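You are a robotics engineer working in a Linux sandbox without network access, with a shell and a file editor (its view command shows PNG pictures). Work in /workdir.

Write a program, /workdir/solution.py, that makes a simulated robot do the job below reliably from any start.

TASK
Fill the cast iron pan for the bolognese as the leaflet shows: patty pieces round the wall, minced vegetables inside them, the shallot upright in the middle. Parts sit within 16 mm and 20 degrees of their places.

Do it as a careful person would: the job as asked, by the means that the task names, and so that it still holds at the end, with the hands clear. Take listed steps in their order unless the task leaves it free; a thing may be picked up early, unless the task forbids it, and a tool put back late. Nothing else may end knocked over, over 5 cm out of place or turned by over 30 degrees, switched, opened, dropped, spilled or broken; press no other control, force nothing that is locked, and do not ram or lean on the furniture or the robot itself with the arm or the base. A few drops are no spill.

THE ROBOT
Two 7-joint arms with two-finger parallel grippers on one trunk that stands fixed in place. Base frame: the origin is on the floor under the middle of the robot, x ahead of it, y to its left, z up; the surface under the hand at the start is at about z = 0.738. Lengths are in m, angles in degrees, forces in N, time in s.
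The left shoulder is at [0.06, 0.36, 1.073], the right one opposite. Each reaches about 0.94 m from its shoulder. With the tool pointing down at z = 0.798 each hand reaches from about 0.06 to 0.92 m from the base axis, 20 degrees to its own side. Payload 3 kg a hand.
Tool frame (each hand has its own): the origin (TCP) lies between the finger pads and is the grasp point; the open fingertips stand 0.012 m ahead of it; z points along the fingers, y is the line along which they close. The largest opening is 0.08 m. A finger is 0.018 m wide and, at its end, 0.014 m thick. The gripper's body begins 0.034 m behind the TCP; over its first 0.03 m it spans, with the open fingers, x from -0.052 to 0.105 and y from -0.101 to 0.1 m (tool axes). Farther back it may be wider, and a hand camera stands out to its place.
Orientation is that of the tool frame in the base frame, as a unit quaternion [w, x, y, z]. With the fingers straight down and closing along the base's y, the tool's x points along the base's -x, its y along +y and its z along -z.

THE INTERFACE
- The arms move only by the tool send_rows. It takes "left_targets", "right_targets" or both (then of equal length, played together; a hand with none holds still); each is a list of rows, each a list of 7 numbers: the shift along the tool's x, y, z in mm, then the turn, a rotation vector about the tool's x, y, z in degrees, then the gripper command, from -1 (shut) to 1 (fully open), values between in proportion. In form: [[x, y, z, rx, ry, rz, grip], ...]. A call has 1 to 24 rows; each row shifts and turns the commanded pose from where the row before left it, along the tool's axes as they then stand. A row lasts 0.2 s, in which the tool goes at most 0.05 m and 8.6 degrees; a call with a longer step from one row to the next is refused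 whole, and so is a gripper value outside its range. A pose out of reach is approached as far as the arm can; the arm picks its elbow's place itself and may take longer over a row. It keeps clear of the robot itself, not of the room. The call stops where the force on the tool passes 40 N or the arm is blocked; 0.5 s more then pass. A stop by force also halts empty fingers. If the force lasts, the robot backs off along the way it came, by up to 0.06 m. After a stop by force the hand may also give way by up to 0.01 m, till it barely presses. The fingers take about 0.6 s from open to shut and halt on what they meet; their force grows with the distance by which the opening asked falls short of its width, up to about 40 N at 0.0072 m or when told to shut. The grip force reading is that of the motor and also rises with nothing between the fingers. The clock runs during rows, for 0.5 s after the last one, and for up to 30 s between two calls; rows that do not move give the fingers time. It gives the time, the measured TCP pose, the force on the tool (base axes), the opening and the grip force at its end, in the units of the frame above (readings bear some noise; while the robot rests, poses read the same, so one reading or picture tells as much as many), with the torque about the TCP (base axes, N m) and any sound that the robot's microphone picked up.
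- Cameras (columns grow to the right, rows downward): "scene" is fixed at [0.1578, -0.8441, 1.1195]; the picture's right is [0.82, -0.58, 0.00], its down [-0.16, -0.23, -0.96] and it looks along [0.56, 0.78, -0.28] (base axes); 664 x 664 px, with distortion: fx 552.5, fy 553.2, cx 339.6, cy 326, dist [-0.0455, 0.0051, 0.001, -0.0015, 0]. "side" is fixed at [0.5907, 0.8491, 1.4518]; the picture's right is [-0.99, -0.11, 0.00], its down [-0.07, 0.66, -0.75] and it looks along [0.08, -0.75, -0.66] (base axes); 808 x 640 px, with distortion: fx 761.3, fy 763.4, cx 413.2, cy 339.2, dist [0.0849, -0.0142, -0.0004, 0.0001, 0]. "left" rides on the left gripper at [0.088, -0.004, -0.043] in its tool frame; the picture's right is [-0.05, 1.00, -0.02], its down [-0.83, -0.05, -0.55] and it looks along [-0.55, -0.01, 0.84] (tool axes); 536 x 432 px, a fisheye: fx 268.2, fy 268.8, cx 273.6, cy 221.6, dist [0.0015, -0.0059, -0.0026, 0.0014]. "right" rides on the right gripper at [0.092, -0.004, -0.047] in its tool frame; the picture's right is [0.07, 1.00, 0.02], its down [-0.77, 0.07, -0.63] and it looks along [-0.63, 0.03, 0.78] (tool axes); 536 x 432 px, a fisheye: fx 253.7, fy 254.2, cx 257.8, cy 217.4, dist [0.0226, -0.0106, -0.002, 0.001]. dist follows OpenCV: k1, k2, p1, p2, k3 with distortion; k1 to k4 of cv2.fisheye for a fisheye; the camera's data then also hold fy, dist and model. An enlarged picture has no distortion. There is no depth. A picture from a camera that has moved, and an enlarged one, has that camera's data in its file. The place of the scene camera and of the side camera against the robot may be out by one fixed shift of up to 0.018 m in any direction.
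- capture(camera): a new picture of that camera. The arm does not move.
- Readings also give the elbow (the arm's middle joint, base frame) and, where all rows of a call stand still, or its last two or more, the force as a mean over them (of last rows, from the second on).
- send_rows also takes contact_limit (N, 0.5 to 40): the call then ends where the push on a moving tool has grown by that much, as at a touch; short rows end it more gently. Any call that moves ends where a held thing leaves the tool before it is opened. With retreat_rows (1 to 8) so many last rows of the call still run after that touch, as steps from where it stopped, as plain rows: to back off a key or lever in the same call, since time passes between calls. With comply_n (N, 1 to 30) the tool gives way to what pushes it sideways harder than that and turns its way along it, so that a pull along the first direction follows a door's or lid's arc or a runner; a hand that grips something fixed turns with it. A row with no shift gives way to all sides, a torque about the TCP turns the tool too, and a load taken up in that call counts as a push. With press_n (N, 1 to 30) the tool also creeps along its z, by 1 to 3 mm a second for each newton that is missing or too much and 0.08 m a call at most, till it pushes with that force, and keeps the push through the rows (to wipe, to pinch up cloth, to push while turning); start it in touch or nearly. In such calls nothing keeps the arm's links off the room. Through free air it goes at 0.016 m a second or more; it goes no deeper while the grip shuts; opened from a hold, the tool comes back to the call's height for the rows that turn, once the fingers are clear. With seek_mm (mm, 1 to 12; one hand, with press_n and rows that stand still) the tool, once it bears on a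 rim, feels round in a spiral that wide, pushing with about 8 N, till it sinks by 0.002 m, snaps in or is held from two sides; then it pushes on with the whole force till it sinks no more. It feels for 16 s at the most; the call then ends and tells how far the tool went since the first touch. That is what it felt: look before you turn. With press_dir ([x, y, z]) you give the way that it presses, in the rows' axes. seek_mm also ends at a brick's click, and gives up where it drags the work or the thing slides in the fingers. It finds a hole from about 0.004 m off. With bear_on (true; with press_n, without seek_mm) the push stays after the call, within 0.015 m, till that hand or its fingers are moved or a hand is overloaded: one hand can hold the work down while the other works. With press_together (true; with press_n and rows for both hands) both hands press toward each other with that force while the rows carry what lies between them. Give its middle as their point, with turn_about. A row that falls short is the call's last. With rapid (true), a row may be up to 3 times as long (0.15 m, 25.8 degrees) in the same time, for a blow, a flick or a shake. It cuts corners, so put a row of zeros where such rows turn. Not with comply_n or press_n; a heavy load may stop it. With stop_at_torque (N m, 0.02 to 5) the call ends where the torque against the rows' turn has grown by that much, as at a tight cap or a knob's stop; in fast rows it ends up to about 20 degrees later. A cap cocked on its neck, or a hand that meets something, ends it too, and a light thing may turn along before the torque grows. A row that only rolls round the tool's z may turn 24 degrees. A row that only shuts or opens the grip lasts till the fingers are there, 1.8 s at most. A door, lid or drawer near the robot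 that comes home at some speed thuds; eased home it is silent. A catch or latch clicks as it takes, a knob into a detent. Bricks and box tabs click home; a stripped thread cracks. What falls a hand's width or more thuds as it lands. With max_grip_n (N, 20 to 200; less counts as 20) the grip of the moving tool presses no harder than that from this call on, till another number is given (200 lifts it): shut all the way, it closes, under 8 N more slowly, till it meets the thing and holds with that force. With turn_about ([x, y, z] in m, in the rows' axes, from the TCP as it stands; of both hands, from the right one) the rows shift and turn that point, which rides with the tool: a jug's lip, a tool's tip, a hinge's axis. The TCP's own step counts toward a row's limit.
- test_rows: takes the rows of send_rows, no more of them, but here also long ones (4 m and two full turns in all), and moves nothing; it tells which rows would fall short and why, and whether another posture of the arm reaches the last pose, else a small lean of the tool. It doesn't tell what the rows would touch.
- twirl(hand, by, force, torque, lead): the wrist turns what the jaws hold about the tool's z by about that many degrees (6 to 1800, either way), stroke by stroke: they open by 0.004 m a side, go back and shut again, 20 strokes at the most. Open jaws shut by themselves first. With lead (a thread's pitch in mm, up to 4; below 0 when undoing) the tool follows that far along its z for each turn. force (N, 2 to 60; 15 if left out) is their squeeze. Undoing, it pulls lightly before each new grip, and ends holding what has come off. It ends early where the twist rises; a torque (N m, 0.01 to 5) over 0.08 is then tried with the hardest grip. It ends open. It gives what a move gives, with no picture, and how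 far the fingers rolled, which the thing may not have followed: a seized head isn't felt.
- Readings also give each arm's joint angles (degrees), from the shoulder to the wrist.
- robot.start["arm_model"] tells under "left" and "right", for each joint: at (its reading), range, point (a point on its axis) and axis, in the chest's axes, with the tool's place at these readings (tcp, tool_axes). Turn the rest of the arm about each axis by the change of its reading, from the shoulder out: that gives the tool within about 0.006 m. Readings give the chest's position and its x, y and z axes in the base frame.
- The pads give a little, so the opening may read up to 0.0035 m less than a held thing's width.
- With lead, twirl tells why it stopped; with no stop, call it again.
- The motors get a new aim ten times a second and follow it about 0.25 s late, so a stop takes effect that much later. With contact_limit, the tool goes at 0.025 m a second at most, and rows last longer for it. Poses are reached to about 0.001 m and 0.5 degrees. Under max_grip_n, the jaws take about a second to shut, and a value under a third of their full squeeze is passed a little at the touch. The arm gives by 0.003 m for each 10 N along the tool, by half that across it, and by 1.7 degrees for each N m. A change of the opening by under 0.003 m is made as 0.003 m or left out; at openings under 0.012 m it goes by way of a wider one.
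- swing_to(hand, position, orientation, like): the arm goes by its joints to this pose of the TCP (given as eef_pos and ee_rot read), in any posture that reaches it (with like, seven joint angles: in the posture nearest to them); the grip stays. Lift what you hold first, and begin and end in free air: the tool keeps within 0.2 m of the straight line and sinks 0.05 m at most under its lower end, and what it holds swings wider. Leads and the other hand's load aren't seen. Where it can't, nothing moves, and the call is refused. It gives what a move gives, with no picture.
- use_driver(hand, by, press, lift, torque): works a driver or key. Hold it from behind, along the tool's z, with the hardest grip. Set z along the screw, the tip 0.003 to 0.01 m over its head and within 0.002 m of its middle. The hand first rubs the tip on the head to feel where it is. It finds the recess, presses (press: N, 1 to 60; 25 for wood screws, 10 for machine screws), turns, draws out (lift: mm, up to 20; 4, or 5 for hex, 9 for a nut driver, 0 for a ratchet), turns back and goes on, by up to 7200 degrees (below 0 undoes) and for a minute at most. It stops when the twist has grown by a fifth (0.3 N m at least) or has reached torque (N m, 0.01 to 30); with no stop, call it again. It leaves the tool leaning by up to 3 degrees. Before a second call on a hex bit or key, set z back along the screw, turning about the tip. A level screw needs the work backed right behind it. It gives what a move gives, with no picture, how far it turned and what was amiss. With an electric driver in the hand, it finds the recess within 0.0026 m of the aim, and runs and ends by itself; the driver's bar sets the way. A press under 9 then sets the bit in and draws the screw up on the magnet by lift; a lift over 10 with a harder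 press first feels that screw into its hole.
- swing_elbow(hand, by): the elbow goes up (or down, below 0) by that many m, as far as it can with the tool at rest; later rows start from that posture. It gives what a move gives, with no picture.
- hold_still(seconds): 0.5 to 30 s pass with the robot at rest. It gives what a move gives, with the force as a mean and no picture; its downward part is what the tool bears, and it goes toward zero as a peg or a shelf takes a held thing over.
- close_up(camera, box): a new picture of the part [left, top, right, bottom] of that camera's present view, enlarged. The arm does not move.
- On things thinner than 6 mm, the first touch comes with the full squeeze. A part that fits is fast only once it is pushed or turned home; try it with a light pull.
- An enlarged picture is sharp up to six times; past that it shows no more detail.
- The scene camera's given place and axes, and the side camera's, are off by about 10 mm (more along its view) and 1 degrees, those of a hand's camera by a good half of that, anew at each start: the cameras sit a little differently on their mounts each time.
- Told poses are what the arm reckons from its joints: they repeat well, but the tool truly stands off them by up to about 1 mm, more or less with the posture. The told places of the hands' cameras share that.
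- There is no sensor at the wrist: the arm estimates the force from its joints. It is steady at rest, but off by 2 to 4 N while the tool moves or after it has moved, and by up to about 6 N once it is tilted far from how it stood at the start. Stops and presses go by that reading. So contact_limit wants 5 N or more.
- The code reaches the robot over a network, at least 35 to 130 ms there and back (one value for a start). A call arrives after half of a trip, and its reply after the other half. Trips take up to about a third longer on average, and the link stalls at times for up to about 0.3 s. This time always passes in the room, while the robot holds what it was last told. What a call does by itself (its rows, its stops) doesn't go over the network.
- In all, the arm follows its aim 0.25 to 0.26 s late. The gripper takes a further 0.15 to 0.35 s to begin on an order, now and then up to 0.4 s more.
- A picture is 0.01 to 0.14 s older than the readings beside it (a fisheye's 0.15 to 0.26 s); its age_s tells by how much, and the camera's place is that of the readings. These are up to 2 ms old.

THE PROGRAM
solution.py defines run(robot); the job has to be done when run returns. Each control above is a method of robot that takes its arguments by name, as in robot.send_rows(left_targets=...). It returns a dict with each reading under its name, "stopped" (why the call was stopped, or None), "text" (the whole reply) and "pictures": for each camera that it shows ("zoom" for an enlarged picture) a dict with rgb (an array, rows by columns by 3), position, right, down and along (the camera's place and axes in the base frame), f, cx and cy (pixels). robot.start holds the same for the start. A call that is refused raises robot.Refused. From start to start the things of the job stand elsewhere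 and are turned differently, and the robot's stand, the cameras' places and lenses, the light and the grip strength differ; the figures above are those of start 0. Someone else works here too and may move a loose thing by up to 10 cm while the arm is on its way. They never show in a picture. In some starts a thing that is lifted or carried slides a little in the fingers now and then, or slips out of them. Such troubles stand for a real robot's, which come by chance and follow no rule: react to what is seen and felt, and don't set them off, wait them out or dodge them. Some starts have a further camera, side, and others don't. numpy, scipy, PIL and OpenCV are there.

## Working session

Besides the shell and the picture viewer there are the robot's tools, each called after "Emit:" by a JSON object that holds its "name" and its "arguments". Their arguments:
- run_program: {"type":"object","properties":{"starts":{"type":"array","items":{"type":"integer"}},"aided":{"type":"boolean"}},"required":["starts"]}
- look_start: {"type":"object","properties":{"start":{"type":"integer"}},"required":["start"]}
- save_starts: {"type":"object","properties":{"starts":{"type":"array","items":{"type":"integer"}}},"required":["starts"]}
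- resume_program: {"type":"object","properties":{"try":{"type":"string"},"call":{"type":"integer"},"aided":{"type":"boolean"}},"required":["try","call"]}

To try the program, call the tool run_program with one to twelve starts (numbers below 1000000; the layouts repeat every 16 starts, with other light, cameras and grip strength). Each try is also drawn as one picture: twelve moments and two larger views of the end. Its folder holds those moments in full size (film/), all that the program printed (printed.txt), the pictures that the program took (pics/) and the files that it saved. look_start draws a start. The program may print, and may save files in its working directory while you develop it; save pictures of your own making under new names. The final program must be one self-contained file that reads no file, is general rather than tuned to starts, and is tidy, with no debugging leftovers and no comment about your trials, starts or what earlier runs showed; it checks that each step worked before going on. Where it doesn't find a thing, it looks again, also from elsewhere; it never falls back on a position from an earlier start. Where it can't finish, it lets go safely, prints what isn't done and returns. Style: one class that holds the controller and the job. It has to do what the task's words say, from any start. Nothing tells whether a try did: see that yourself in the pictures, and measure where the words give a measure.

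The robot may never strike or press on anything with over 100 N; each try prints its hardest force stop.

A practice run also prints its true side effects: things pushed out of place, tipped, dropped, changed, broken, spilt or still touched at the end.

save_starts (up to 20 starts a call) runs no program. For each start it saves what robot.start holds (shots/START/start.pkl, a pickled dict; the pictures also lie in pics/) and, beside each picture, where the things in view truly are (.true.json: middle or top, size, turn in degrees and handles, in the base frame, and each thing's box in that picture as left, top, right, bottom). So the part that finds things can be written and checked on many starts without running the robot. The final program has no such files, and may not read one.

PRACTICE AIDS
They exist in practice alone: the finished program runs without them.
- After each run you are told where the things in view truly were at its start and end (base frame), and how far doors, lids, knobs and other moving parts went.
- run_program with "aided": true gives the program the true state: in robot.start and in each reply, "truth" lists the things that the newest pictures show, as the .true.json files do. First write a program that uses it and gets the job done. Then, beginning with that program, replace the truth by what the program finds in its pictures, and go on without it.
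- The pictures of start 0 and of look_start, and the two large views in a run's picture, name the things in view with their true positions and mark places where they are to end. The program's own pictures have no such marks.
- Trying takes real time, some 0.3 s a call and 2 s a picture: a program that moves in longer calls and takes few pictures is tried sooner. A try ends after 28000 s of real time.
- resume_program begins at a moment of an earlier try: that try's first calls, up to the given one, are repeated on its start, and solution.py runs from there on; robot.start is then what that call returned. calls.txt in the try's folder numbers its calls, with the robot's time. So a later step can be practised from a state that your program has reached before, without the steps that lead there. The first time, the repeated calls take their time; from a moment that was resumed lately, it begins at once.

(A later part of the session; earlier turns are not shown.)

```bash
cd /workdir; wc -l parts/*.py; cat tmp/build.sh; cat parts/a_head.py parts/b_motion.py
```

```text
  188 parts/a_head.py
  193 parts/b_motion.py
  265 parts/c_vision.py
  227 parts/d_pieces.py
  257 parts/e_room.py
  249 parts/f_job.py
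 1379 total
cd /workdir; cat parts/*.py > solution.py; [ "$1" = d ] && cat tmp/debug_tail.py $2 >> solution.py; python3 -c "import ast;ast.parse(open('solution.py').read())"; wc -l solution.py
"""Fill the cast iron pan as the leaflet shows.

The hand cameras find the pan, the leaflet and the food in stereo pairs. Each piece is taken
with a light pinch, set down on its place and looked at again. Lengths are in m and angles in
degrees, unless a name says otherwise.
"""
from collections import Counter
from itertools import product
from types import SimpleNamespace

import cv2
import numpy as np
from scipy.ndimage import gaussian_filter
from scipy.optimize import least_squares, linear_sum_assignment
from scipy.spatial import ConvexHull
from scipy.spatial.transform import Rotation

UP = np.array([0.0, 0.0, 1.0])
FLAT = np.array([1.0, 1.0, 0.0])
SIDE = {"right": -1, "left": 1}
SHOULDER = {hand: np.array([0.06, 0.36 * side, 1.073]) for hand, side in SIDE.items()}

# Boxes in the tool frame as (low corner, high corner); a finger's y counts from its pad.
FINGER = np.array([[(-0.009, 0, -0.007), (0.009, 0.014, 0.0125)],
                   [(-0.0105, 0, -0.016), (0.0105, 0.021, -0.011)],
                   [(-0.0105, 0, -0.037), (0.0105, 0.026, -0.02)]])
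PALM = np.array([[(-0.019, -0.101, -0.06), (0.019, 0.101, -0.0365)],
                 [(-0.027, -0.101, -0.11), (0.027, 0.101, -0.08)],
                 [(-0.052, -0.025, -0.082), (-0.026, 0.025, -0.046)],
                 [(0.07, -0.016, -0.066), (0.098, 0.016, -0.047)],
                 [(0.03, -0.016, -0.09), (0.113, 0.016, -0.066)],
                 [(-0.045, -0.045, -0.3), (0.045, 0.045, -0.12)]])
# The wrist's motor, from the end of the arm: ahead, to the right and along the tool.
WRIST = np.array([(-0.14, -0.06, -0.05), (-0.04, 0.13, 0.05)])

# The leaflet's steps: kind, distance from the middle in pan radii, angle from a handle.
STEPS = (
    [("patty", 0.705, angle) for angle in range(0, 360, 72)],
    [("patty", 0.705, angle) for angle in range(36, 360, 72)],
    [(kind, 0.315, 60 * i) for i, kind in enumerate(("carrot", "celery", "onion") * 2)],
    [("shallot", 0.0, 0)],
)

# Outlines of the food about its upright axis: (radius, height) in pan radii.
DRUM = np.array([(0, -1), (0.85, -1), (1, -0.6), (1, 0.6), (0.85, 1), (0, 1)])
BULB = np.array([(0, -1), (0.62, -1), (0.96, -0.62), (1, 0.13), (0.92, 0.29), (0.17, 1), (0, 1)])
OUTLINES = {"patty": DRUM * (0.143, 0.082), "shallot": BULB * (0.1215, 0.17),
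            **dict.fromkeys(("carrot", "celery", "onion"), DRUM * (0.107, 0.075))}

# Hue range and saturation range of the food in log chromaticity, against the white boards.
COLOURS = {"patty": ((-40, 17), (0.36, 1.25)), "shallot": ((10, 60), (0.3, 2.0)),
           "carrot": ((-78, -13), (1.0, 4.0)), "celery": ((-130, -88), (0.5, 4.0)),
           "onion": ((-180, 180), (0.0, 0.28))}

# Ways to hold a piece: the hand's lean, the TCP's height over its middle, how far back along
# the fingers the TCP stays to gain reach or room, and how much worse than the best this is.
LEANS, REACHING = range(-36, 67, 6), (-36, -30, -24, *range(24, 79, 6))
GRASPS = [(lean, rise, short, cost + (lean / 25) ** 2)
          for leans, rise, short, cost in (
              (LEANS, 0.006, 0, 0), (LEANS, 0.0095, 0, 0.8), (LEANS, 0.0125, 0, 6),
              (REACHING, 0.006, 0.012, 3), (REACHING, 0.0095, 0.012, 5),
              ((72, 78), 0.002, 0.016, 8), ((72, 78), 0.002, 0.019, 16))
          for lean in leans]

LYING_SLOPE = 0.18      # of the shallot's axis when it lies on its side
RIM_HEIGHT = 0.414      # in pan radii
RIM_BEVEL = 0.0017
PAN_BOTTOM = 0.005
BOARD_TOP = 0.010
CRUISE = 0.11           # least height of a travelling TCP over the table
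JAW_STEP = 0.003        # the jaws' smallest move
PINCH = 1.15            # N; carries a piece and is far from denting it
TOUCH = 0.33            # N; more than empty jaws read on average
NEAR, FAR = 0.16, 0.28  # camera distances for one piece and for many


class Record(SimpleNamespace):
    """Named values; a record equals only itself."""
    __eq__, __hash__ = object.__eq__, object.__hash__


class Setback(Exception):
    """A step did not work out."""


class PanMoved(Setback):
    """The pan has to be found anew."""


# A picture that the arithmetic cannot make sense of is a setback like any other.
TROUBLES = (Setback, ValueError, IndexError, RuntimeError, cv2.error)


def unit(v):
    return v / np.linalg.norm(v, axis=-1, keepdims=True)


def heading(angle):
    """Level unit vectors at these angles from the base's x."""
    angle = np.radians(angle)
    return np.stack([np.cos(angle), np.sin(angle), np.zeros_like(angle)], -1)


def bearing(v):
    return np.degrees(np.arctan2(v[..., 1], v[..., 0]))


def wrapped(angle):
    return (angle + 180) % 360 - 180


def apart(a, b):
    """Distance as seen from above."""
    return np.sqrt((a[..., 0] - b[..., 0]) ** 2 + (a[..., 1] - b[..., 1]) ** 2)


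def dot(a, b):
    return (a * b).sum(-1)


def tilt(axis):
    return np.degrees(np.arccos(np.clip(axis[..., 2], -1, 1)))


def tilting(axis):
    """Rotation vector that takes the vertical to this axis."""
    return heading(bearing(axis) + 90) * np.radians(tilt(axis))[..., None]


def yawing(angle):
    return Rotation.from_rotvec(np.multiply.outer(angle, UP), degrees=True)


def attitude(yaw, lean):
    """Fingers down, leant about the closing line (camera up), then turned about the vertical."""
    angles = np.stack(np.broadcast_arrays(yaw, 180 + lean), -1)
    return Rotation.from_euler("ZY", angles, degrees=True)


def box_edges(low, high, spacing):
    """Points along the edges of a box."""
    axes = [np.linspace(a, b, round((b - a) / spacing + 1.5)) for a, b in zip(low, high)]
    grid = np.stack(np.meshgrid(*axes), -1).reshape(-1, 3)
    return grid[((grid == low) | (grid == high)).sum(1) >= 2]


def outside(*gaps):
    """Distance from a block, given how far beyond each of its faces; below 0 inside."""
    gaps = np.stack(gaps)
    return np.sqrt((np.maximum(gaps, 0) ** 2).sum(0)) + np.minimum(gaps.max(0), 0)


def penalty(value, easy, limit):
    """A cost that grows from the easy value to the limit and is endless past it."""
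    share = np.maximum((value - easy) / (limit - easy), 0)
    return np.where(share > 1, np.inf, 8 * share ** 2)


def blur(image, sigma):
    return cv2.GaussianBlur(image.astype(np.float32), (0, 0), sigma)


def grown(mask, pixels):
    """The mask widened by so many pixels, or narrowed if they are below 0."""
    disc = cv2.getStructuringElement(cv2.MORPH_ELLIPSE, (2 * round(abs(pixels)) + 1,) * 2)
    return (cv2.dilate if pixels > 0 else cv2.erode)(mask.astype(np.uint8), disc) > 0


class PanFiller:
    """The controller of both arms and the job."""

    def __init__(self, robot):
        self.robot = robot
        self.state = robot.start
        self.grip = dict.fromkeys(SIDE, 1.0)
        self.parked = dict.fromkeys(SIDE, False)
        self.camera = {hand: self.camera_on_tool(hand) for hand in SIDE}
        self.mount_error = {hand: np.zeros(6) for hand in SIDE}
        self.white = {}
        self.table = 0.738
        self.pan = self.leaflet = self.board = None
        self.pieces = []
        self.fresh = []
        self.last_spot = None
        self.unfound = 0
        self.setbacks = 0
        self.chance = np.random.default_rng(0)

    # ---------------------------------------------------------------- arms

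    def pose(self, hand):
        w, *xyz = self.state[f"{hand}_ee_rot"]
        return np.array(self.state[f"{hand}_eef_pos"]), Rotation.from_quat([*xyz, w])

    def opening(self, hand):
        return self.state[f"{hand}_gripper_width"]

    @staticmethod
    def to_polar(hand, position, rotation):
        """Poses as radius, bearing and height from the shoulder, two tilts and the twist."""
        angle = bearing(position - SHOULDER[hand])
        local = yawing(-angle) * rotation
        swing = tilting(-local.apply(UP))
        twist = bearing((Rotation.from_rotvec(-swing) * local).apply([-1, 0, 0]))
        return np.stack([apart(position, SHOULDER[hand]), angle, position[..., 2], swing[..., 0],
                         swing[..., 1], wrapped(twist + 45 * SIDE[hand])], -1)

    @staticmethod
    def from_polar(hand, polar):
        radius, angle, height, *swing, twist = polar.T
        position = SHOULDER[hand] * FLAT + heading(angle) * radius[:, None] + UP * height[:, None]
        swing = Rotation.from_rotvec(np.stack([*swing, 0 * twist], -1))
        return position, yawing(angle) * swing * attitude(twist - 45 * SIDE[hand], 0)

    def twist(self, hand):
        return self.to_polar(hand, *self.pose(hand))[5]

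    @staticmethod
    def posture(hand, position, rotation):
        """Distance from shoulder to wrist, the wrist's bend and its roll, with the elbow up."""
        upper, fore = 0.3266, 0.3928
        x, y, z = np.moveaxis(rotation.as_matrix(), -1, 0)
        forearm = flange = position - 0.207 * z - SHOULDER[hand]
        for _ in range(3):
            offset = unit(forearm - dot(forearm, z)[..., None] * z)
            wrist = flange - 0.088 * offset
            span = np.linalg.norm(wrist, axis=-1)
            cosine = np.minimum((span ** 2 + fore ** 2 - upper ** 2) / (2 * span * fore), 1)
            slope = (np.arcsin(wrist[..., 2] / span) - np.arccos(cosine) - 0.2116)[..., None]
            forearm = np.cos(slope) * heading(bearing(wrist)) + np.sin(slope) * UP
        bend = np.arccos(dot(forearm, z)) * np.sign(dot(offset, wrist * FLAT))
        roll = np.degrees(np.arctan2(-dot(offset, y), -dot(offset, x)))
        return span, np.degrees(bend), wrapped(roll + 45 * SIDE[hand])

    def path(self, hand, corners, stride=0.045):
        """Poses a row apart along these polar corners."""
        polar = [corners[:1]]
        for start, end in zip(corners, corners[1:]):
            position, rotation = self.from_polar(hand, np.linspace(start, end, 11))
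            shift = np.linalg.norm(np.diff(position, axis=0), axis=1).max() / stride
            turn = np.degrees((rotation[:-1].inv() * rotation[1:]).magnitude().max()) / 8
            polar.append(np.linspace(start, end, int(10 * max(shift, turn) + 1.999))[1:])
        return self.from_polar(hand, np.vstack([*polar, corners[-1], corners[-1]]))

    def order(self, control, **arguments):
        try:
            self.state = control(**arguments)
        except self.robot.Refused as refusal:
            raise Setback(f"a move was refused: {refusal}") from refusal

    def send(self, hand, steps, **options):
        """Play these steps with the present grip; tells why the arm stopped, if it did."""
        rows = [[*map(float, step), self.grip[hand]] for step in steps]
        for first in range(0, len(rows), 24):
            self.order(self.robot.send_rows, **{f"{hand}_targets": rows[first:first + 24]},
                       **options)
            if self.state["stopped"]:
                break
        return self.state["stopped"]

    def follow(self, hand, position, rotation, **options):
        back = rotation[:-1].inv()
        return self.send(hand, np.c_[1000 * back.apply(np.diff(position, axis=0)),
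                                     (back * rotation[1:]).as_rotvec(degrees=True)], **options)

    def move(self, hand, position, rotation, stride=0.045, **options):
        corners = [self.to_polar(hand, *pose) for pose in (self.pose(hand), (position, rotation))]
        return self.follow(hand, *self.path(hand, np.array(corners), stride), **options)

    def creep(self, hand, position, rotation, stride=0.004):
        """Move slowly and stop at a touch; tells how far short of the goal the hand is."""
        self.move(hand, position, rotation, stride, contact_limit=6)
        return self.shortfall(hand, position)

    def shortfall(self, hand, position):
        return np.linalg.norm(self.pose(hand)[0] - position)

    def route(self, hand, goal):
        """A path up, over and down, drawn in as far as the room and the wrist call for."""
        ends = np.array([self.to_polar(hand, *self.pose(hand)), goal])
        lifted = ends.copy()
        lifted[:, 2] = np.maximum(ends[:, 2], self.table + CRUISE)
        routes = []
        for radius in (1.0, 0.78, 0.72, 0.66, 0.6, 0.54):
            for kept_tilt in (1.0, 0.5, 0.0):
                inner = lifted * (1, 1, 1, kept_tilt, kept_tilt, 1)
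                inner[:, 0] = np.minimum(inner[:, 0], radius)
                poses = self.path(hand, np.array([ends[0], lifted[0], *inner, lifted[1], ends[1]]))
                span, bend, roll = self.posture(hand, *poses)
                faults = [(span.max() - 0.705) / 0.005, (25 - bend.min()) / 4,
                          (abs(roll).max() - 160) / 4]
                if self.leaflet:
                    room = self.off_room(self.hand_points(hand, *poses, self.opening(hand)))
                    if room.min() < min(room[0].min() - 0.002, 0):
                        continue
                    faults.append((0.025 - room.min()) / 0.005)
                routes.append((np.maximum(faults, 0).sum() + len(span) / 30, poses))
        if not routes:
            raise Setback(f"the {hand} hand has no clear way")
        return min(routes, key=lambda route: route[0])[1]

    def travel(self, hand, position, rotation, tolerance=0.02):
        """Go to a pose in free air, with the other arm out of the way."""
        for other in SIDE:
            if other != hand:
                self.park(other)
        self.parked[hand] = False
        if self.shortfall(hand, position) > 0.2:
            self.mend_posture(hand)
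        stop = self.follow(hand, *self.route(hand, self.to_polar(hand, position, rotation)))
        if not stop and self.shortfall(hand, position) > tolerance:
            stop = self.move(hand, position, rotation)
        if stop or self.shortfall(hand, position) > tolerance:
            raise Setback(f"the {hand} hand did not get there: {stop or 'out of reach'}")

    def mend_posture(self, hand):
        """Bring an elbow that has drifted aside back up, and unwind a twisted shoulder."""
        sideways = heading(bearing(self.pose(hand)[0] - SHOULDER[hand]) + 90)
        elbow = self.state[f"{hand}_elbow"] - SHOULDER[hand]
        if abs(elbow @ sideways) > 0.4 * elbow[2] + 0.01:
            self.order(self.robot.swing_elbow, hand=hand, by=0.15)
        if abs(self.state[f"{hand}_joint angles"][2]) > 95:
            self.withdraw(hand, 0.5, 0, 1.05)
            self.order(self.robot.swing_to, hand=hand, position=self.state[f"{hand}_eef_pos"],
                       orientation=self.state[f"{hand}_ee_rot"],
                       like=[0, 0, 0, 130, 0, 50, self.state[f"{hand}_joint angles"][6]])

    def withdraw(self, hand, radius, angle, height):
        """Go to a place in free air with the fingers down."""
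        goal = (radius, angle * SIDE[hand], height, 0, 0, self.twist(hand))
        if self.follow(hand, *self.route(hand, goal)):
            raise Setback(f"the {hand} hand was stopped on its way back")

    def park(self, hand):
        """Wait high up and drawn in, where the other hand never works."""
        if not self.parked[hand]:
            self.mend_posture(hand)
            self.withdraw(hand, 0.39, 23, 1.0)
            self.parked[hand] = True

    def wait(self, seconds):
        self.order(self.robot.hold_still, seconds=seconds)

    def set_opening(self, hand, width):
        self.grip[hand] = float(min(width / 0.04 - 1, 1))
        if self.send(hand, np.zeros((1, 6))):
            self.wait(1.0)

    def squeeze(self, hand, readings):
        """Mean grip force over the present reading and further ones."""
        forces = [self.state[f"{hand}_finger_force"]]
        while len(forces) < readings:
            self.wait(0.5)
            forces.append(self.state[f"{hand}_finger_force"])
        return np.mean(forces)

    def holding(self, hand):
        return self.squeeze(hand, 1) > PINCH or self.squeeze(hand, 6) > TOUCH

    def pinch(self, hand, width):
        """Close to about this width, then little by little until a light force is felt.

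        An order for two thirds of a step is carried out as a whole one. The opening asked thus
        stays above the one reached, and the jaws do not bear down on the soft food. The more a
        piece yields, the less force is taken to be enough.
        """
        aim, enough = width, PINCH
        while aim > width - 0.0065:
            for _ in range(round((self.opening(hand) - aim) / JAW_STEP)):
                self.set_opening(hand, self.opening(hand) - 0.00205)
                if self.squeeze(hand, 1) > PINCH:
                    break
            felt = self.squeeze(hand, 4)
            if felt > enough:
                return True
            enough *= 0.72 if felt > TOUCH else 1
            aim = min(aim, self.opening(hand) - (0.0009 if felt > TOUCH else 0.0015))
            self.set_opening(hand, aim + JAW_STEP + 0.004)
            self.set_opening(hand, aim + JAW_STEP)
        return False
```

```bash
cd /workdir; cat parts/f_job.py; cat tmp/debug_tail.py; cat tmp/mkres.py
```

```text
    # ---------------------------------------------------------------- looking

    def view_from(self, hand, eye, yaw, lean):
        rotation = attitude(yaw, lean)
        self.travel(hand, np.array(eye) - rotation.apply(self.camera[hand].eye), rotation)
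        self.wait(1.0)
        return self.capture(hand)

    def calibrate(self, hand, pan_middle):
        """Find how a camera sits on its bracket, and what white looks like to it."""
        side = SIDE[hand]
        board = pan_middle * FLAT + (0, 0.34 * side, self.table + BOARD_TOP)
        eye = (0.62 - 0.02 * self.setbacks, board[1], 0.99)
        views = [self.view_from(hand, eye, yaw * side, lean)
                 for yaw, lean in ((80, 10), (0, 0), (0, 36), (-90, 10), (-170, 0))]
        views.insert(0, views.pop(2))
        error = self.fit_mount(views)
        self.white[hand] = self.white_of([self.plan_view(view, board, 0.15, 0.002)
                                          for view in views])
        self.mount_error[hand] = error

    def view_pan(self, hand="right"):
        """A picture from high over the pan; after a setback, from a little elsewhere."""
        eye = (0.52, 0.05 * SIDE[hand] - 0.05, 1.12) + 0.02 * self.jitter(3) * FLAT
        return self.view_from(hand, eye, -15 * SIDE[hand], 15)

    def find_pan(self):
        """Locate the pan, feel for the height of its floor, and locate the leaflet."""
        rough_middle = self.spot_pan(self.view_pan())[0]
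        for hand in ("left", "right"):
            if hand not in self.white:
                self.calibrate(hand, rough_middle)
        pan = self.fit_pan(self.view_pan())
        if not self.leaflet:
            rotation = attitude(0, 0)
            self.travel("right", pan.middle + (self.table + 0.05) * UP, rotation)
            shortfall = self.creep("right", pan.middle + (self.table - 0.01) * UP, rotation, 0.002)
            table = self.pose("right")[0][2] - FINGER[0, 1, 2] - PAN_BOTTOM
            view = self.view_pan()
            if shortfall < 0.003 or apart(self.fit_pan(view).middle, pan.middle) > 0.01:
                raise Setback("the pan's floor was not felt")
            self.table = table
            pan = self.fit_pan(view)
            eyes = [pan.middle + (-0.1, side, 1.08) for side in (0.01, -0.07)]
            self.leaflet = self.fit_leaflet(
                [self.view_from("right", eye, 0, -12) for eye in eyes], pan)
        self.pan = pan

    def look(self, hand, spot, distance, twist=None):
        """Take a stereo pair of a spot and bring the list of pieces up to date."""
        spot = spot * FLAT + (self.table + 0.025) * UP
        first, second = self.viewpoint(hand, spot, distance, 0.045 + distance / 8,
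                                       self.twist(hand) if twist is None else twist)
        half_angle = 32 if distance == NEAR else 38
        self.grip[hand] = 1.0
        self.travel(hand, *first)
        self.wait(1.0)
        views = [self.close_up(hand, spot, half_angle)]
        position, rotation = self.pose(hand)
        self.move(hand, position + second[0] - first[0], rotation)
        if self.shortfall(hand, position) < 0.03:
            raise Setback(f"the {hand} hand could not step aside")
        self.wait(1.0)
        views.append(self.close_up(hand, spot, half_angle))
        scan = self.stereo(views, spot, distance * half_angle / 52, 0.0003 + distance / 550)
        found = self.find_pieces(scan, self.white[hand])
        self.pieces = found + [piece for piece in self.pieces
                               if not self.overlaps(piece, found) and not self.gone(scan, piece)]
        self.fresh = found if distance == NEAR else []
        self.board = self.find_board(scan.plans[0]) if distance == NEAR else None

    def gone(self, scan, piece):
        return (self.in_view(scan, piece)
                and not any(self.shows(plan, piece) for plan in scan.plans))

    def shows(self, plan, piece):
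        """Whether a plan view has this piece where it is thought to be."""
        contour, contrast = self.contour(plan, piece)
        chroma = plan.chroma[self.silhouette(plan, piece)]
        return (contrast > 0.45 and abs(self.excess_mm(plan, piece, contour)).mean() < 2.8
                and self.colour_misfit(piece.kind, np.median(chroma, 0)) < 1.5)

    def missing(self):
        needed = Counter(kind for step in STEPS for kind, _, _ in step)
        return (needed - Counter(piece.kind for piece in self.pieces)).total()

    def search(self):
        """Look over the boards and then all round them, until no piece is missing."""
        boards = ((-0.1, 0.26), (-0.1, 0.44), (0.14, 0.44), (0.14, 0.26))
        beyond = ((-0.24, 0.1), (-0.26, 0.34), (-0.18, 0.54), (0.1, 0.54), (0.28, 0.36))
        spots = [self.by_pan(back, side * out) for ring in (boards, beyond)
                 for side in (-1, 1) for back, out in ring] + [self.pan.middle]
        if self.last_spot is not None:
            spots = sorted([self.last_spot, *spots], key=lambda spot: apart(spot, self.last_spot))
        for spot in spots:
            if self.missing():
                try:
                    self.look(self.nearest_hand(spot), spot, FAR)
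                except TROUBLES as setback:
                    print(f"Searching on: {setback}")

    def hidden(self, piece, eye):
        """Whether the pan or other food covers part of a piece from here."""
        line = np.linspace(piece.middle, eye, 30)
        others = [other for other in self.pieces if other is not piece]
        room = np.minimum(self.off_pan(line), self.off_food(line, others))
        return (room < np.linspace(self.size(piece.kind)[0], 0.003, 30)).any()

    def check_piece(self, hand, piece):
        view = self.close_up(hand, piece.middle, 26)
        sight = unit(view.eye - piece.middle)
        plan = self.plan_view(view, piece.middle, 0.05, 0.0006, bearing(sight) + 90, sight)
        self.describe(plan, self.white[hand])
        if not self.shows(plan, piece) and not self.hidden(piece, view.eye):
            raise Setback(f"the {piece.kind} is no longer where it was seen")

    def check_pan(self, hand):
        """Make sure that the rim still shows where it was measured; in doubt, from high up."""
        pan, view = self.pan, self.capture(hand)
        edge = self.rim_points(view, pan.middle, pan.radius, 0.025)
        rays = unit(edge - view.eye)
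        past_load = rays @ unit(self.pose(hand)[0] - view.eye) < 0.95
        on_rim = abs((apart(edge, pan.middle) - pan.radius) * rays[:, 2]) < 0.0035
        if on_rim[past_load].sum() < 0.62 * max(past_load.sum(), 30):
            now = self.fit_pan(self.view_pan(hand))
            if apart(now.middle, pan.middle) > 0.005 or abs(wrapped(now.angle - pan.angle)) > 4:
                raise PanMoved("the pan is no longer where it was seen")

    # ---------------------------------------------------------------- the job

    @staticmethod
    def over(pose, height):
        """A pose backed off upward, parallel to the pads."""
        position, rotation = pose
        closing = rotation.apply([0, 1, 0])
        return position + height * unit(UP - closing[2] * closing), rotation

    def rise(self, hand):
        """Leave a piece slowly, then go up to the travelling height."""
        self.move(hand, *self.over(self.pose(hand), 0.025), 0.008)
        position, rotation = self.pose(hand)
        self.move(hand, np.maximum(position, (-9, -9, self.table + CRUISE)), rotation, 0.025)

    def take(self, move):
        hand, piece = move.hand, move.piece
        self.set_opening(hand, move.opening)
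        try:
            self.travel(hand, *self.over(move.pick, 0.022 + self.size(piece.kind)[1]), 0.004)
            self.check_piece(hand, piece)
            shortfall = self.creep(hand, *move.pick)
            if self.state["stopped"]:
                self.move(hand, *self.over(self.pose(hand), 0.002))
            if shortfall > 0.005:
                raise Setback(f"the fingers did not get down beside the {piece.kind}")
            if not self.pinch(hand, self.width(piece.kind)):
                self.set_opening(hand, move.opening)
                self.pieces.remove(piece)
                raise Setback(f"the fingers did not feel the {piece.kind}")
        finally:
            self.rise(hand)

    def set_down(self, hand, pose):
        """Lower what the hand holds onto a pose and let go of it."""
        self.travel(hand, *self.over(pose, 0.028), 0.006)
        if self.creep(hand, *pose) > 0.02:
            raise Setback("something lies under the piece")
        self.set_opening(hand, self.opening(hand) + 2 * JAW_STEP)
        self.rise(hand)

    def carry(self, move):
        """Bring a held piece to its place, or else back to where it lay."""
        hand, piece = move.hand, move.piece
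        self.pieces.remove(piece)
        try:
            if self.holding(hand):
                position, rotation = move.put
                self.travel(hand, position * FLAT + (self.table + CRUISE) * UP, rotation)
            if not self.holding(hand):
                raise Setback(f"the {piece.kind} slipped from the fingers")
            self.check_pan(hand)
            self.set_down(hand, move.put)
        except TROUBLES:
            if self.holding(hand):
                self.set_down(hand, move.pick)
            self.last_spot = self.pose(hand)[0]
            raise
        piece.middle, piece.axis = move.place.middle, UP
        self.pieces.append(piece)
        self.last_spot = self.pan.middle if self.in_pan(piece) else piece.middle

    def advance(self):
        """Move one piece and look at the result."""
        for _ in range(5):
            if self.missing() > self.unfound:
                self.search()
                self.unfound = self.missing()
            steps, loose = self.progress()
            if not steps:
                return
            move = self.next_move(steps, loose)
            if np.isinf(move.cost):
                doubtful = self.wanted(steps, loose) or steps[0]
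                spot = self.chance.choice([thing.middle for thing in doubtful])
                self.look(self.nearest_hand(spot), spot, NEAR)
                raise Setback("no piece can be brought to an open place")
            self.last_spot = move.piece.middle
            if move.piece in self.fresh:
                self.take(move)
                self.carry(move)
                return self.look(move.hand, self.last_spot, FAR)
            self.look(move.hand, move.piece.middle, NEAR, self.to_polar(move.hand, *move.pick)[5])
        raise Setback("no piece was seen well enough to take it")

    def open_places(self):
        if not self.pan:
            return [kind for step in STEPS for kind, _, _ in step]
        return [place.kind for places in self.progress()[0] for place in places]

    def fill(self):
        """Work until the pan is full, or until a dozen rounds have brought nothing."""
        fewest, idle = len(self.open_places()), 0
        while self.open_places() and idle < 12:
            try:
                if not self.pan:
                    self.find_pan()
                self.advance()
            except TROUBLES as setback:
                print(f"Trying again: {setback}")
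                self.setbacks, self.unfound, self.fresh = self.setbacks + 1, 0, []
                if isinstance(setback, PanMoved):
                    self.pieces = [piece for piece in self.pieces if not self.in_pan(piece)]
                    self.pan, self.last_spot = None, self.pan.middle
            idle += 1
            if len(self.open_places()) < fewest:
                fewest, idle, self.setbacks = len(self.open_places()), 0, 0

    def run(self):
        self.fill()
        for hand in SIDE:
            try:
                self.park(hand)
            except Setback as setback:
                print(f"Not done: {setback}")
        left = ", ".join(f"{count} {kind}" for kind, count in Counter(self.open_places()).items())
        print(f"Not done: the pan still lacks {left}" if left else "The pan is filled.")


def run(robot):
    PanFiller(robot).run()


import pickle, traceback, time as _time
np.set_printoptions(suppress=True, precision=3, linewidth=200)
class Debug(PanFiller):
    def __init__(s, robot):
        super().__init__(robot); s.n = 0; s.forces = []
    def say(s, *a):
        with open('log.txt', 'a') as f: _print(f"[{s.state['time']:.0f}]", *a, file=f)
    def dump(s, tag, **kw):
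        def plain(x):
            if isinstance(x, Record): return {k: (v.astype(np.uint8) if k == 'rgb' else plain(v)) for k, v in vars(x).items()}
            if isinstance(x, (list, tuple)): return [plain(a) for a in x]
            return x
        s.n += 1
        pickle.dump({k: plain(v) for k, v in dict(kw, pan=s.pan, leaflet=s.leaflet, table=s.table, white=s.white, pieces=s.pieces, state={k: v for k, v in s.state.items() if k != 'pictures'}).items()}, open(f'd{s.n:03d}_{tag}.pkl', 'wb'))
    def stereo(s, views, middle, half, step):
        s.dump('scan', views=views, middle=middle, half=half, step=step, hand=[h for h in SIDE if not s.parked[h]][0])
        return super().stereo(views, middle, half, step)
    def find_pan(s):
        super().find_pan(); s.say('PAN', s.pan.middle, round(s.pan.radius, 4), s.pan.angle, 'table', round(s.table, 4), 'leaf', s.leaflet.foot, round(s.leaflet.half, 3), tilt(s.leaflet.axes[2]).round(1), s.mount_error)
    def mend_posture(s, h):
        e = s.state[h + '_elbow']; p = s.pose(h)[0]; j = np.round(s.state[h + '_joint angles']); super().mend_posture(h)
        if e != s.state[h + '_elbow']: s.say('ELBOW', h, j, np.round(s.state[h + '_joint angles']), s.state['stopped'], (1000 * (s.pose(h)[0] - p)).round(1), s.state[h + '_finger_force'])
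    def fit_pan(s, v):
        p = super().fit_pan(v); s.say('FITPAN', p.middle, round(p.radius, 4), p.angle); return p
    def settle(s, p, o):
        p.raw = (round(1000 * (p.middle[2] - s.table - s.size(p.kind)[1]), 1), round(float(tilt(p.axis)))); super().settle(p, o)
    def find_pieces(s, scan, white):
        t = _time.process_time(); f = super().find_pieces(scan, white)
        s.say(f'LOOK d{s.n} {"N" if scan.step < 0.0007 else "F"} {_time.process_time() - t:.1f}s', ' '.join(f"{p.kind[:2]}({p.middle[0]:.3f},{p.middle[1]:.3f} z{p.raw[0]} t{p.raw[1]} D{p.doubt:.1f})" for p in f)); return f
    def send(s, hand, steps, **o):
        r = super().send(hand, steps, **o)
        if r: s.say('STOP', hand, r, s.state[hand + '_eef_pos'], s.state[hand + '_force'])
        for l in s.state['text'].split('\n'):
            if 'sound' in l.lower() or 'thud' in l.lower(): s.say('SOUND', l)
        return r
    def take(s, m):
        s.say(f'TAKE {m.hand} {m.piece.kind} {m.piece.middle} t{tilt(m.piece.axis):.0f} -> {m.place.middle} cost {m.cost:.1f} slack {1000 * (m.opening - s.width(m.piece.kind)):.0f} lean {tilt(-m.pick[1].apply(UP)):.0f}/{tilt(-m.put[1].apply(UP)):.0f} rise {1000 * (m.pick[0][2] - m.piece.middle[2]):.1f}/{1000 * (m.put[0][2] - m.place.middle[2]):.1f}'); super().take(m)
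    def squeeze(s, hand, n):
        f = super().squeeze(hand, n); s.forces.append(f"{1000 * s.opening(hand):.1f}:{f:.1f}" + ('' if n == 1 else 'm')); return f
    def pinch(s, hand, w):
        s.forces = []; r = super().pinch(hand, w); s.say(f'PINCH {1000 * w:.1f}', *s.forces, r); s.forces = []; return r
    def carry(s, m):
        try: super().carry(m)
        finally: s.say('CARRY', *s.forces)
    def creep(s, hand, p, r, *a):
        e0 = s.pose(hand)[0] - p; x = super().creep(hand, p, r, *a); s.say('CREEP', (1000 * e0).round(1), (1000 * (s.pose(hand)[0] - p)).round(1), np.degrees((s.pose(hand)[1] * r.inv()).magnitude()).round(1), s.state[hand + '_force']); return x
    def close_up(s, *a): s.last_view = super().close_up(*a); return s.last_view
    def capture(s, *a): s.last_view = super().capture(*a); return s.last_view
    def check_piece(s, hand, piece):
        try: super().check_piece(hand, piece)
        finally: s.dump('piece', view=s.last_view, piece=piece, hand=hand)
    def check_pan(s, hand, *a):
        try: super().check_pan(hand, *a)
        finally: s.dump('pan', view=s.last_view, hand=hand)


_print = print
def print(*a): _D.say('PRINT', *a); _print(*[str(x)[:90] for x in a])
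def run(robot):
    global _D
    _D = Debug(robot); _D.run()
    try: _D.look('right', _D.pan.middle, FAR); _D.park('right')
    except Setback: pass
# mkres.py run n : build solution.py that resumes with the state of dump n; prints the call number
import sys,glob,pickle,base64,re,os,numpy as np
d=sorted(glob.glob(f'/workdir/runs/*{sys.argv[1]}'))[-1]; D=pickle.load(open(glob.glob(f'{d}/d{int(sys.argv[2]):03d}_*.pkl')[0],'rb'))
sys.path.insert(0,'/workdir/tmp')
st=D['state']; t=st['time']; calls=[l.split() for l in open(d+'/calls.txt')]; call=max(int(c[0]) for c in calls if c[0].isdigit() and float(c[1])<=t+0.06)
blob=dict({k:D[k] for k in('pan','leaflet','table','white','pieces')},hand=D['hand'],cams={})
for f in sorted(glob.glob(d+'/d*_pan.pkl')):
    P=pickle.load(open(f,'rb')); h=P['hand']; blob['cams'][h]=(P['view']['eye'],P['view']['axes'],P['state'][h+'_eef_pos'],P['state'][h+'_ee_rot'])
open('/workdir/tmp/res_tail.py','w').write(f'''

import base64
def run(robot):
    global _D
    b = pickle.loads(base64.b64decode({base64.b64encode(pickle.dumps(blob))!r}))
    robot.start['pictures'] = {{h: robot.capture(camera=h)['pictures'][h] for h in SIDE}}
    s = _D = Debug(robot); s.pan = Record(**b['pan']); s.leaflet = Record(**b['leaflet']); s.table = b['table']; s.white = b['white']; s.pieces = [Record(**p) for p in b['pieces']]
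    for h, (eye, axes, p, q) in b['cams'].items():
        r = Rotation.from_quat([*q[1:], q[0]]).inv(); c = s.camera[h]; s.parked[h] = h != b['hand']
        s.mount_error[h] = np.r_[c.axes @ (r.apply(eye - p) - c.eye), Rotation.from_matrix(r.apply(axes) @ c.axes.T).as_rotvec()]
    s.say('MOUNT', s.mount_error)
{os.environ.get("PRE","")}
    s.run()
    s.look('right', s.pan.middle, FAR); s.park('right')
''')
os.system('sh /workdir/tmp/build.sh d /workdir/tmp/res_tail.py'); print(d.split('/')[-1],call,t)
```

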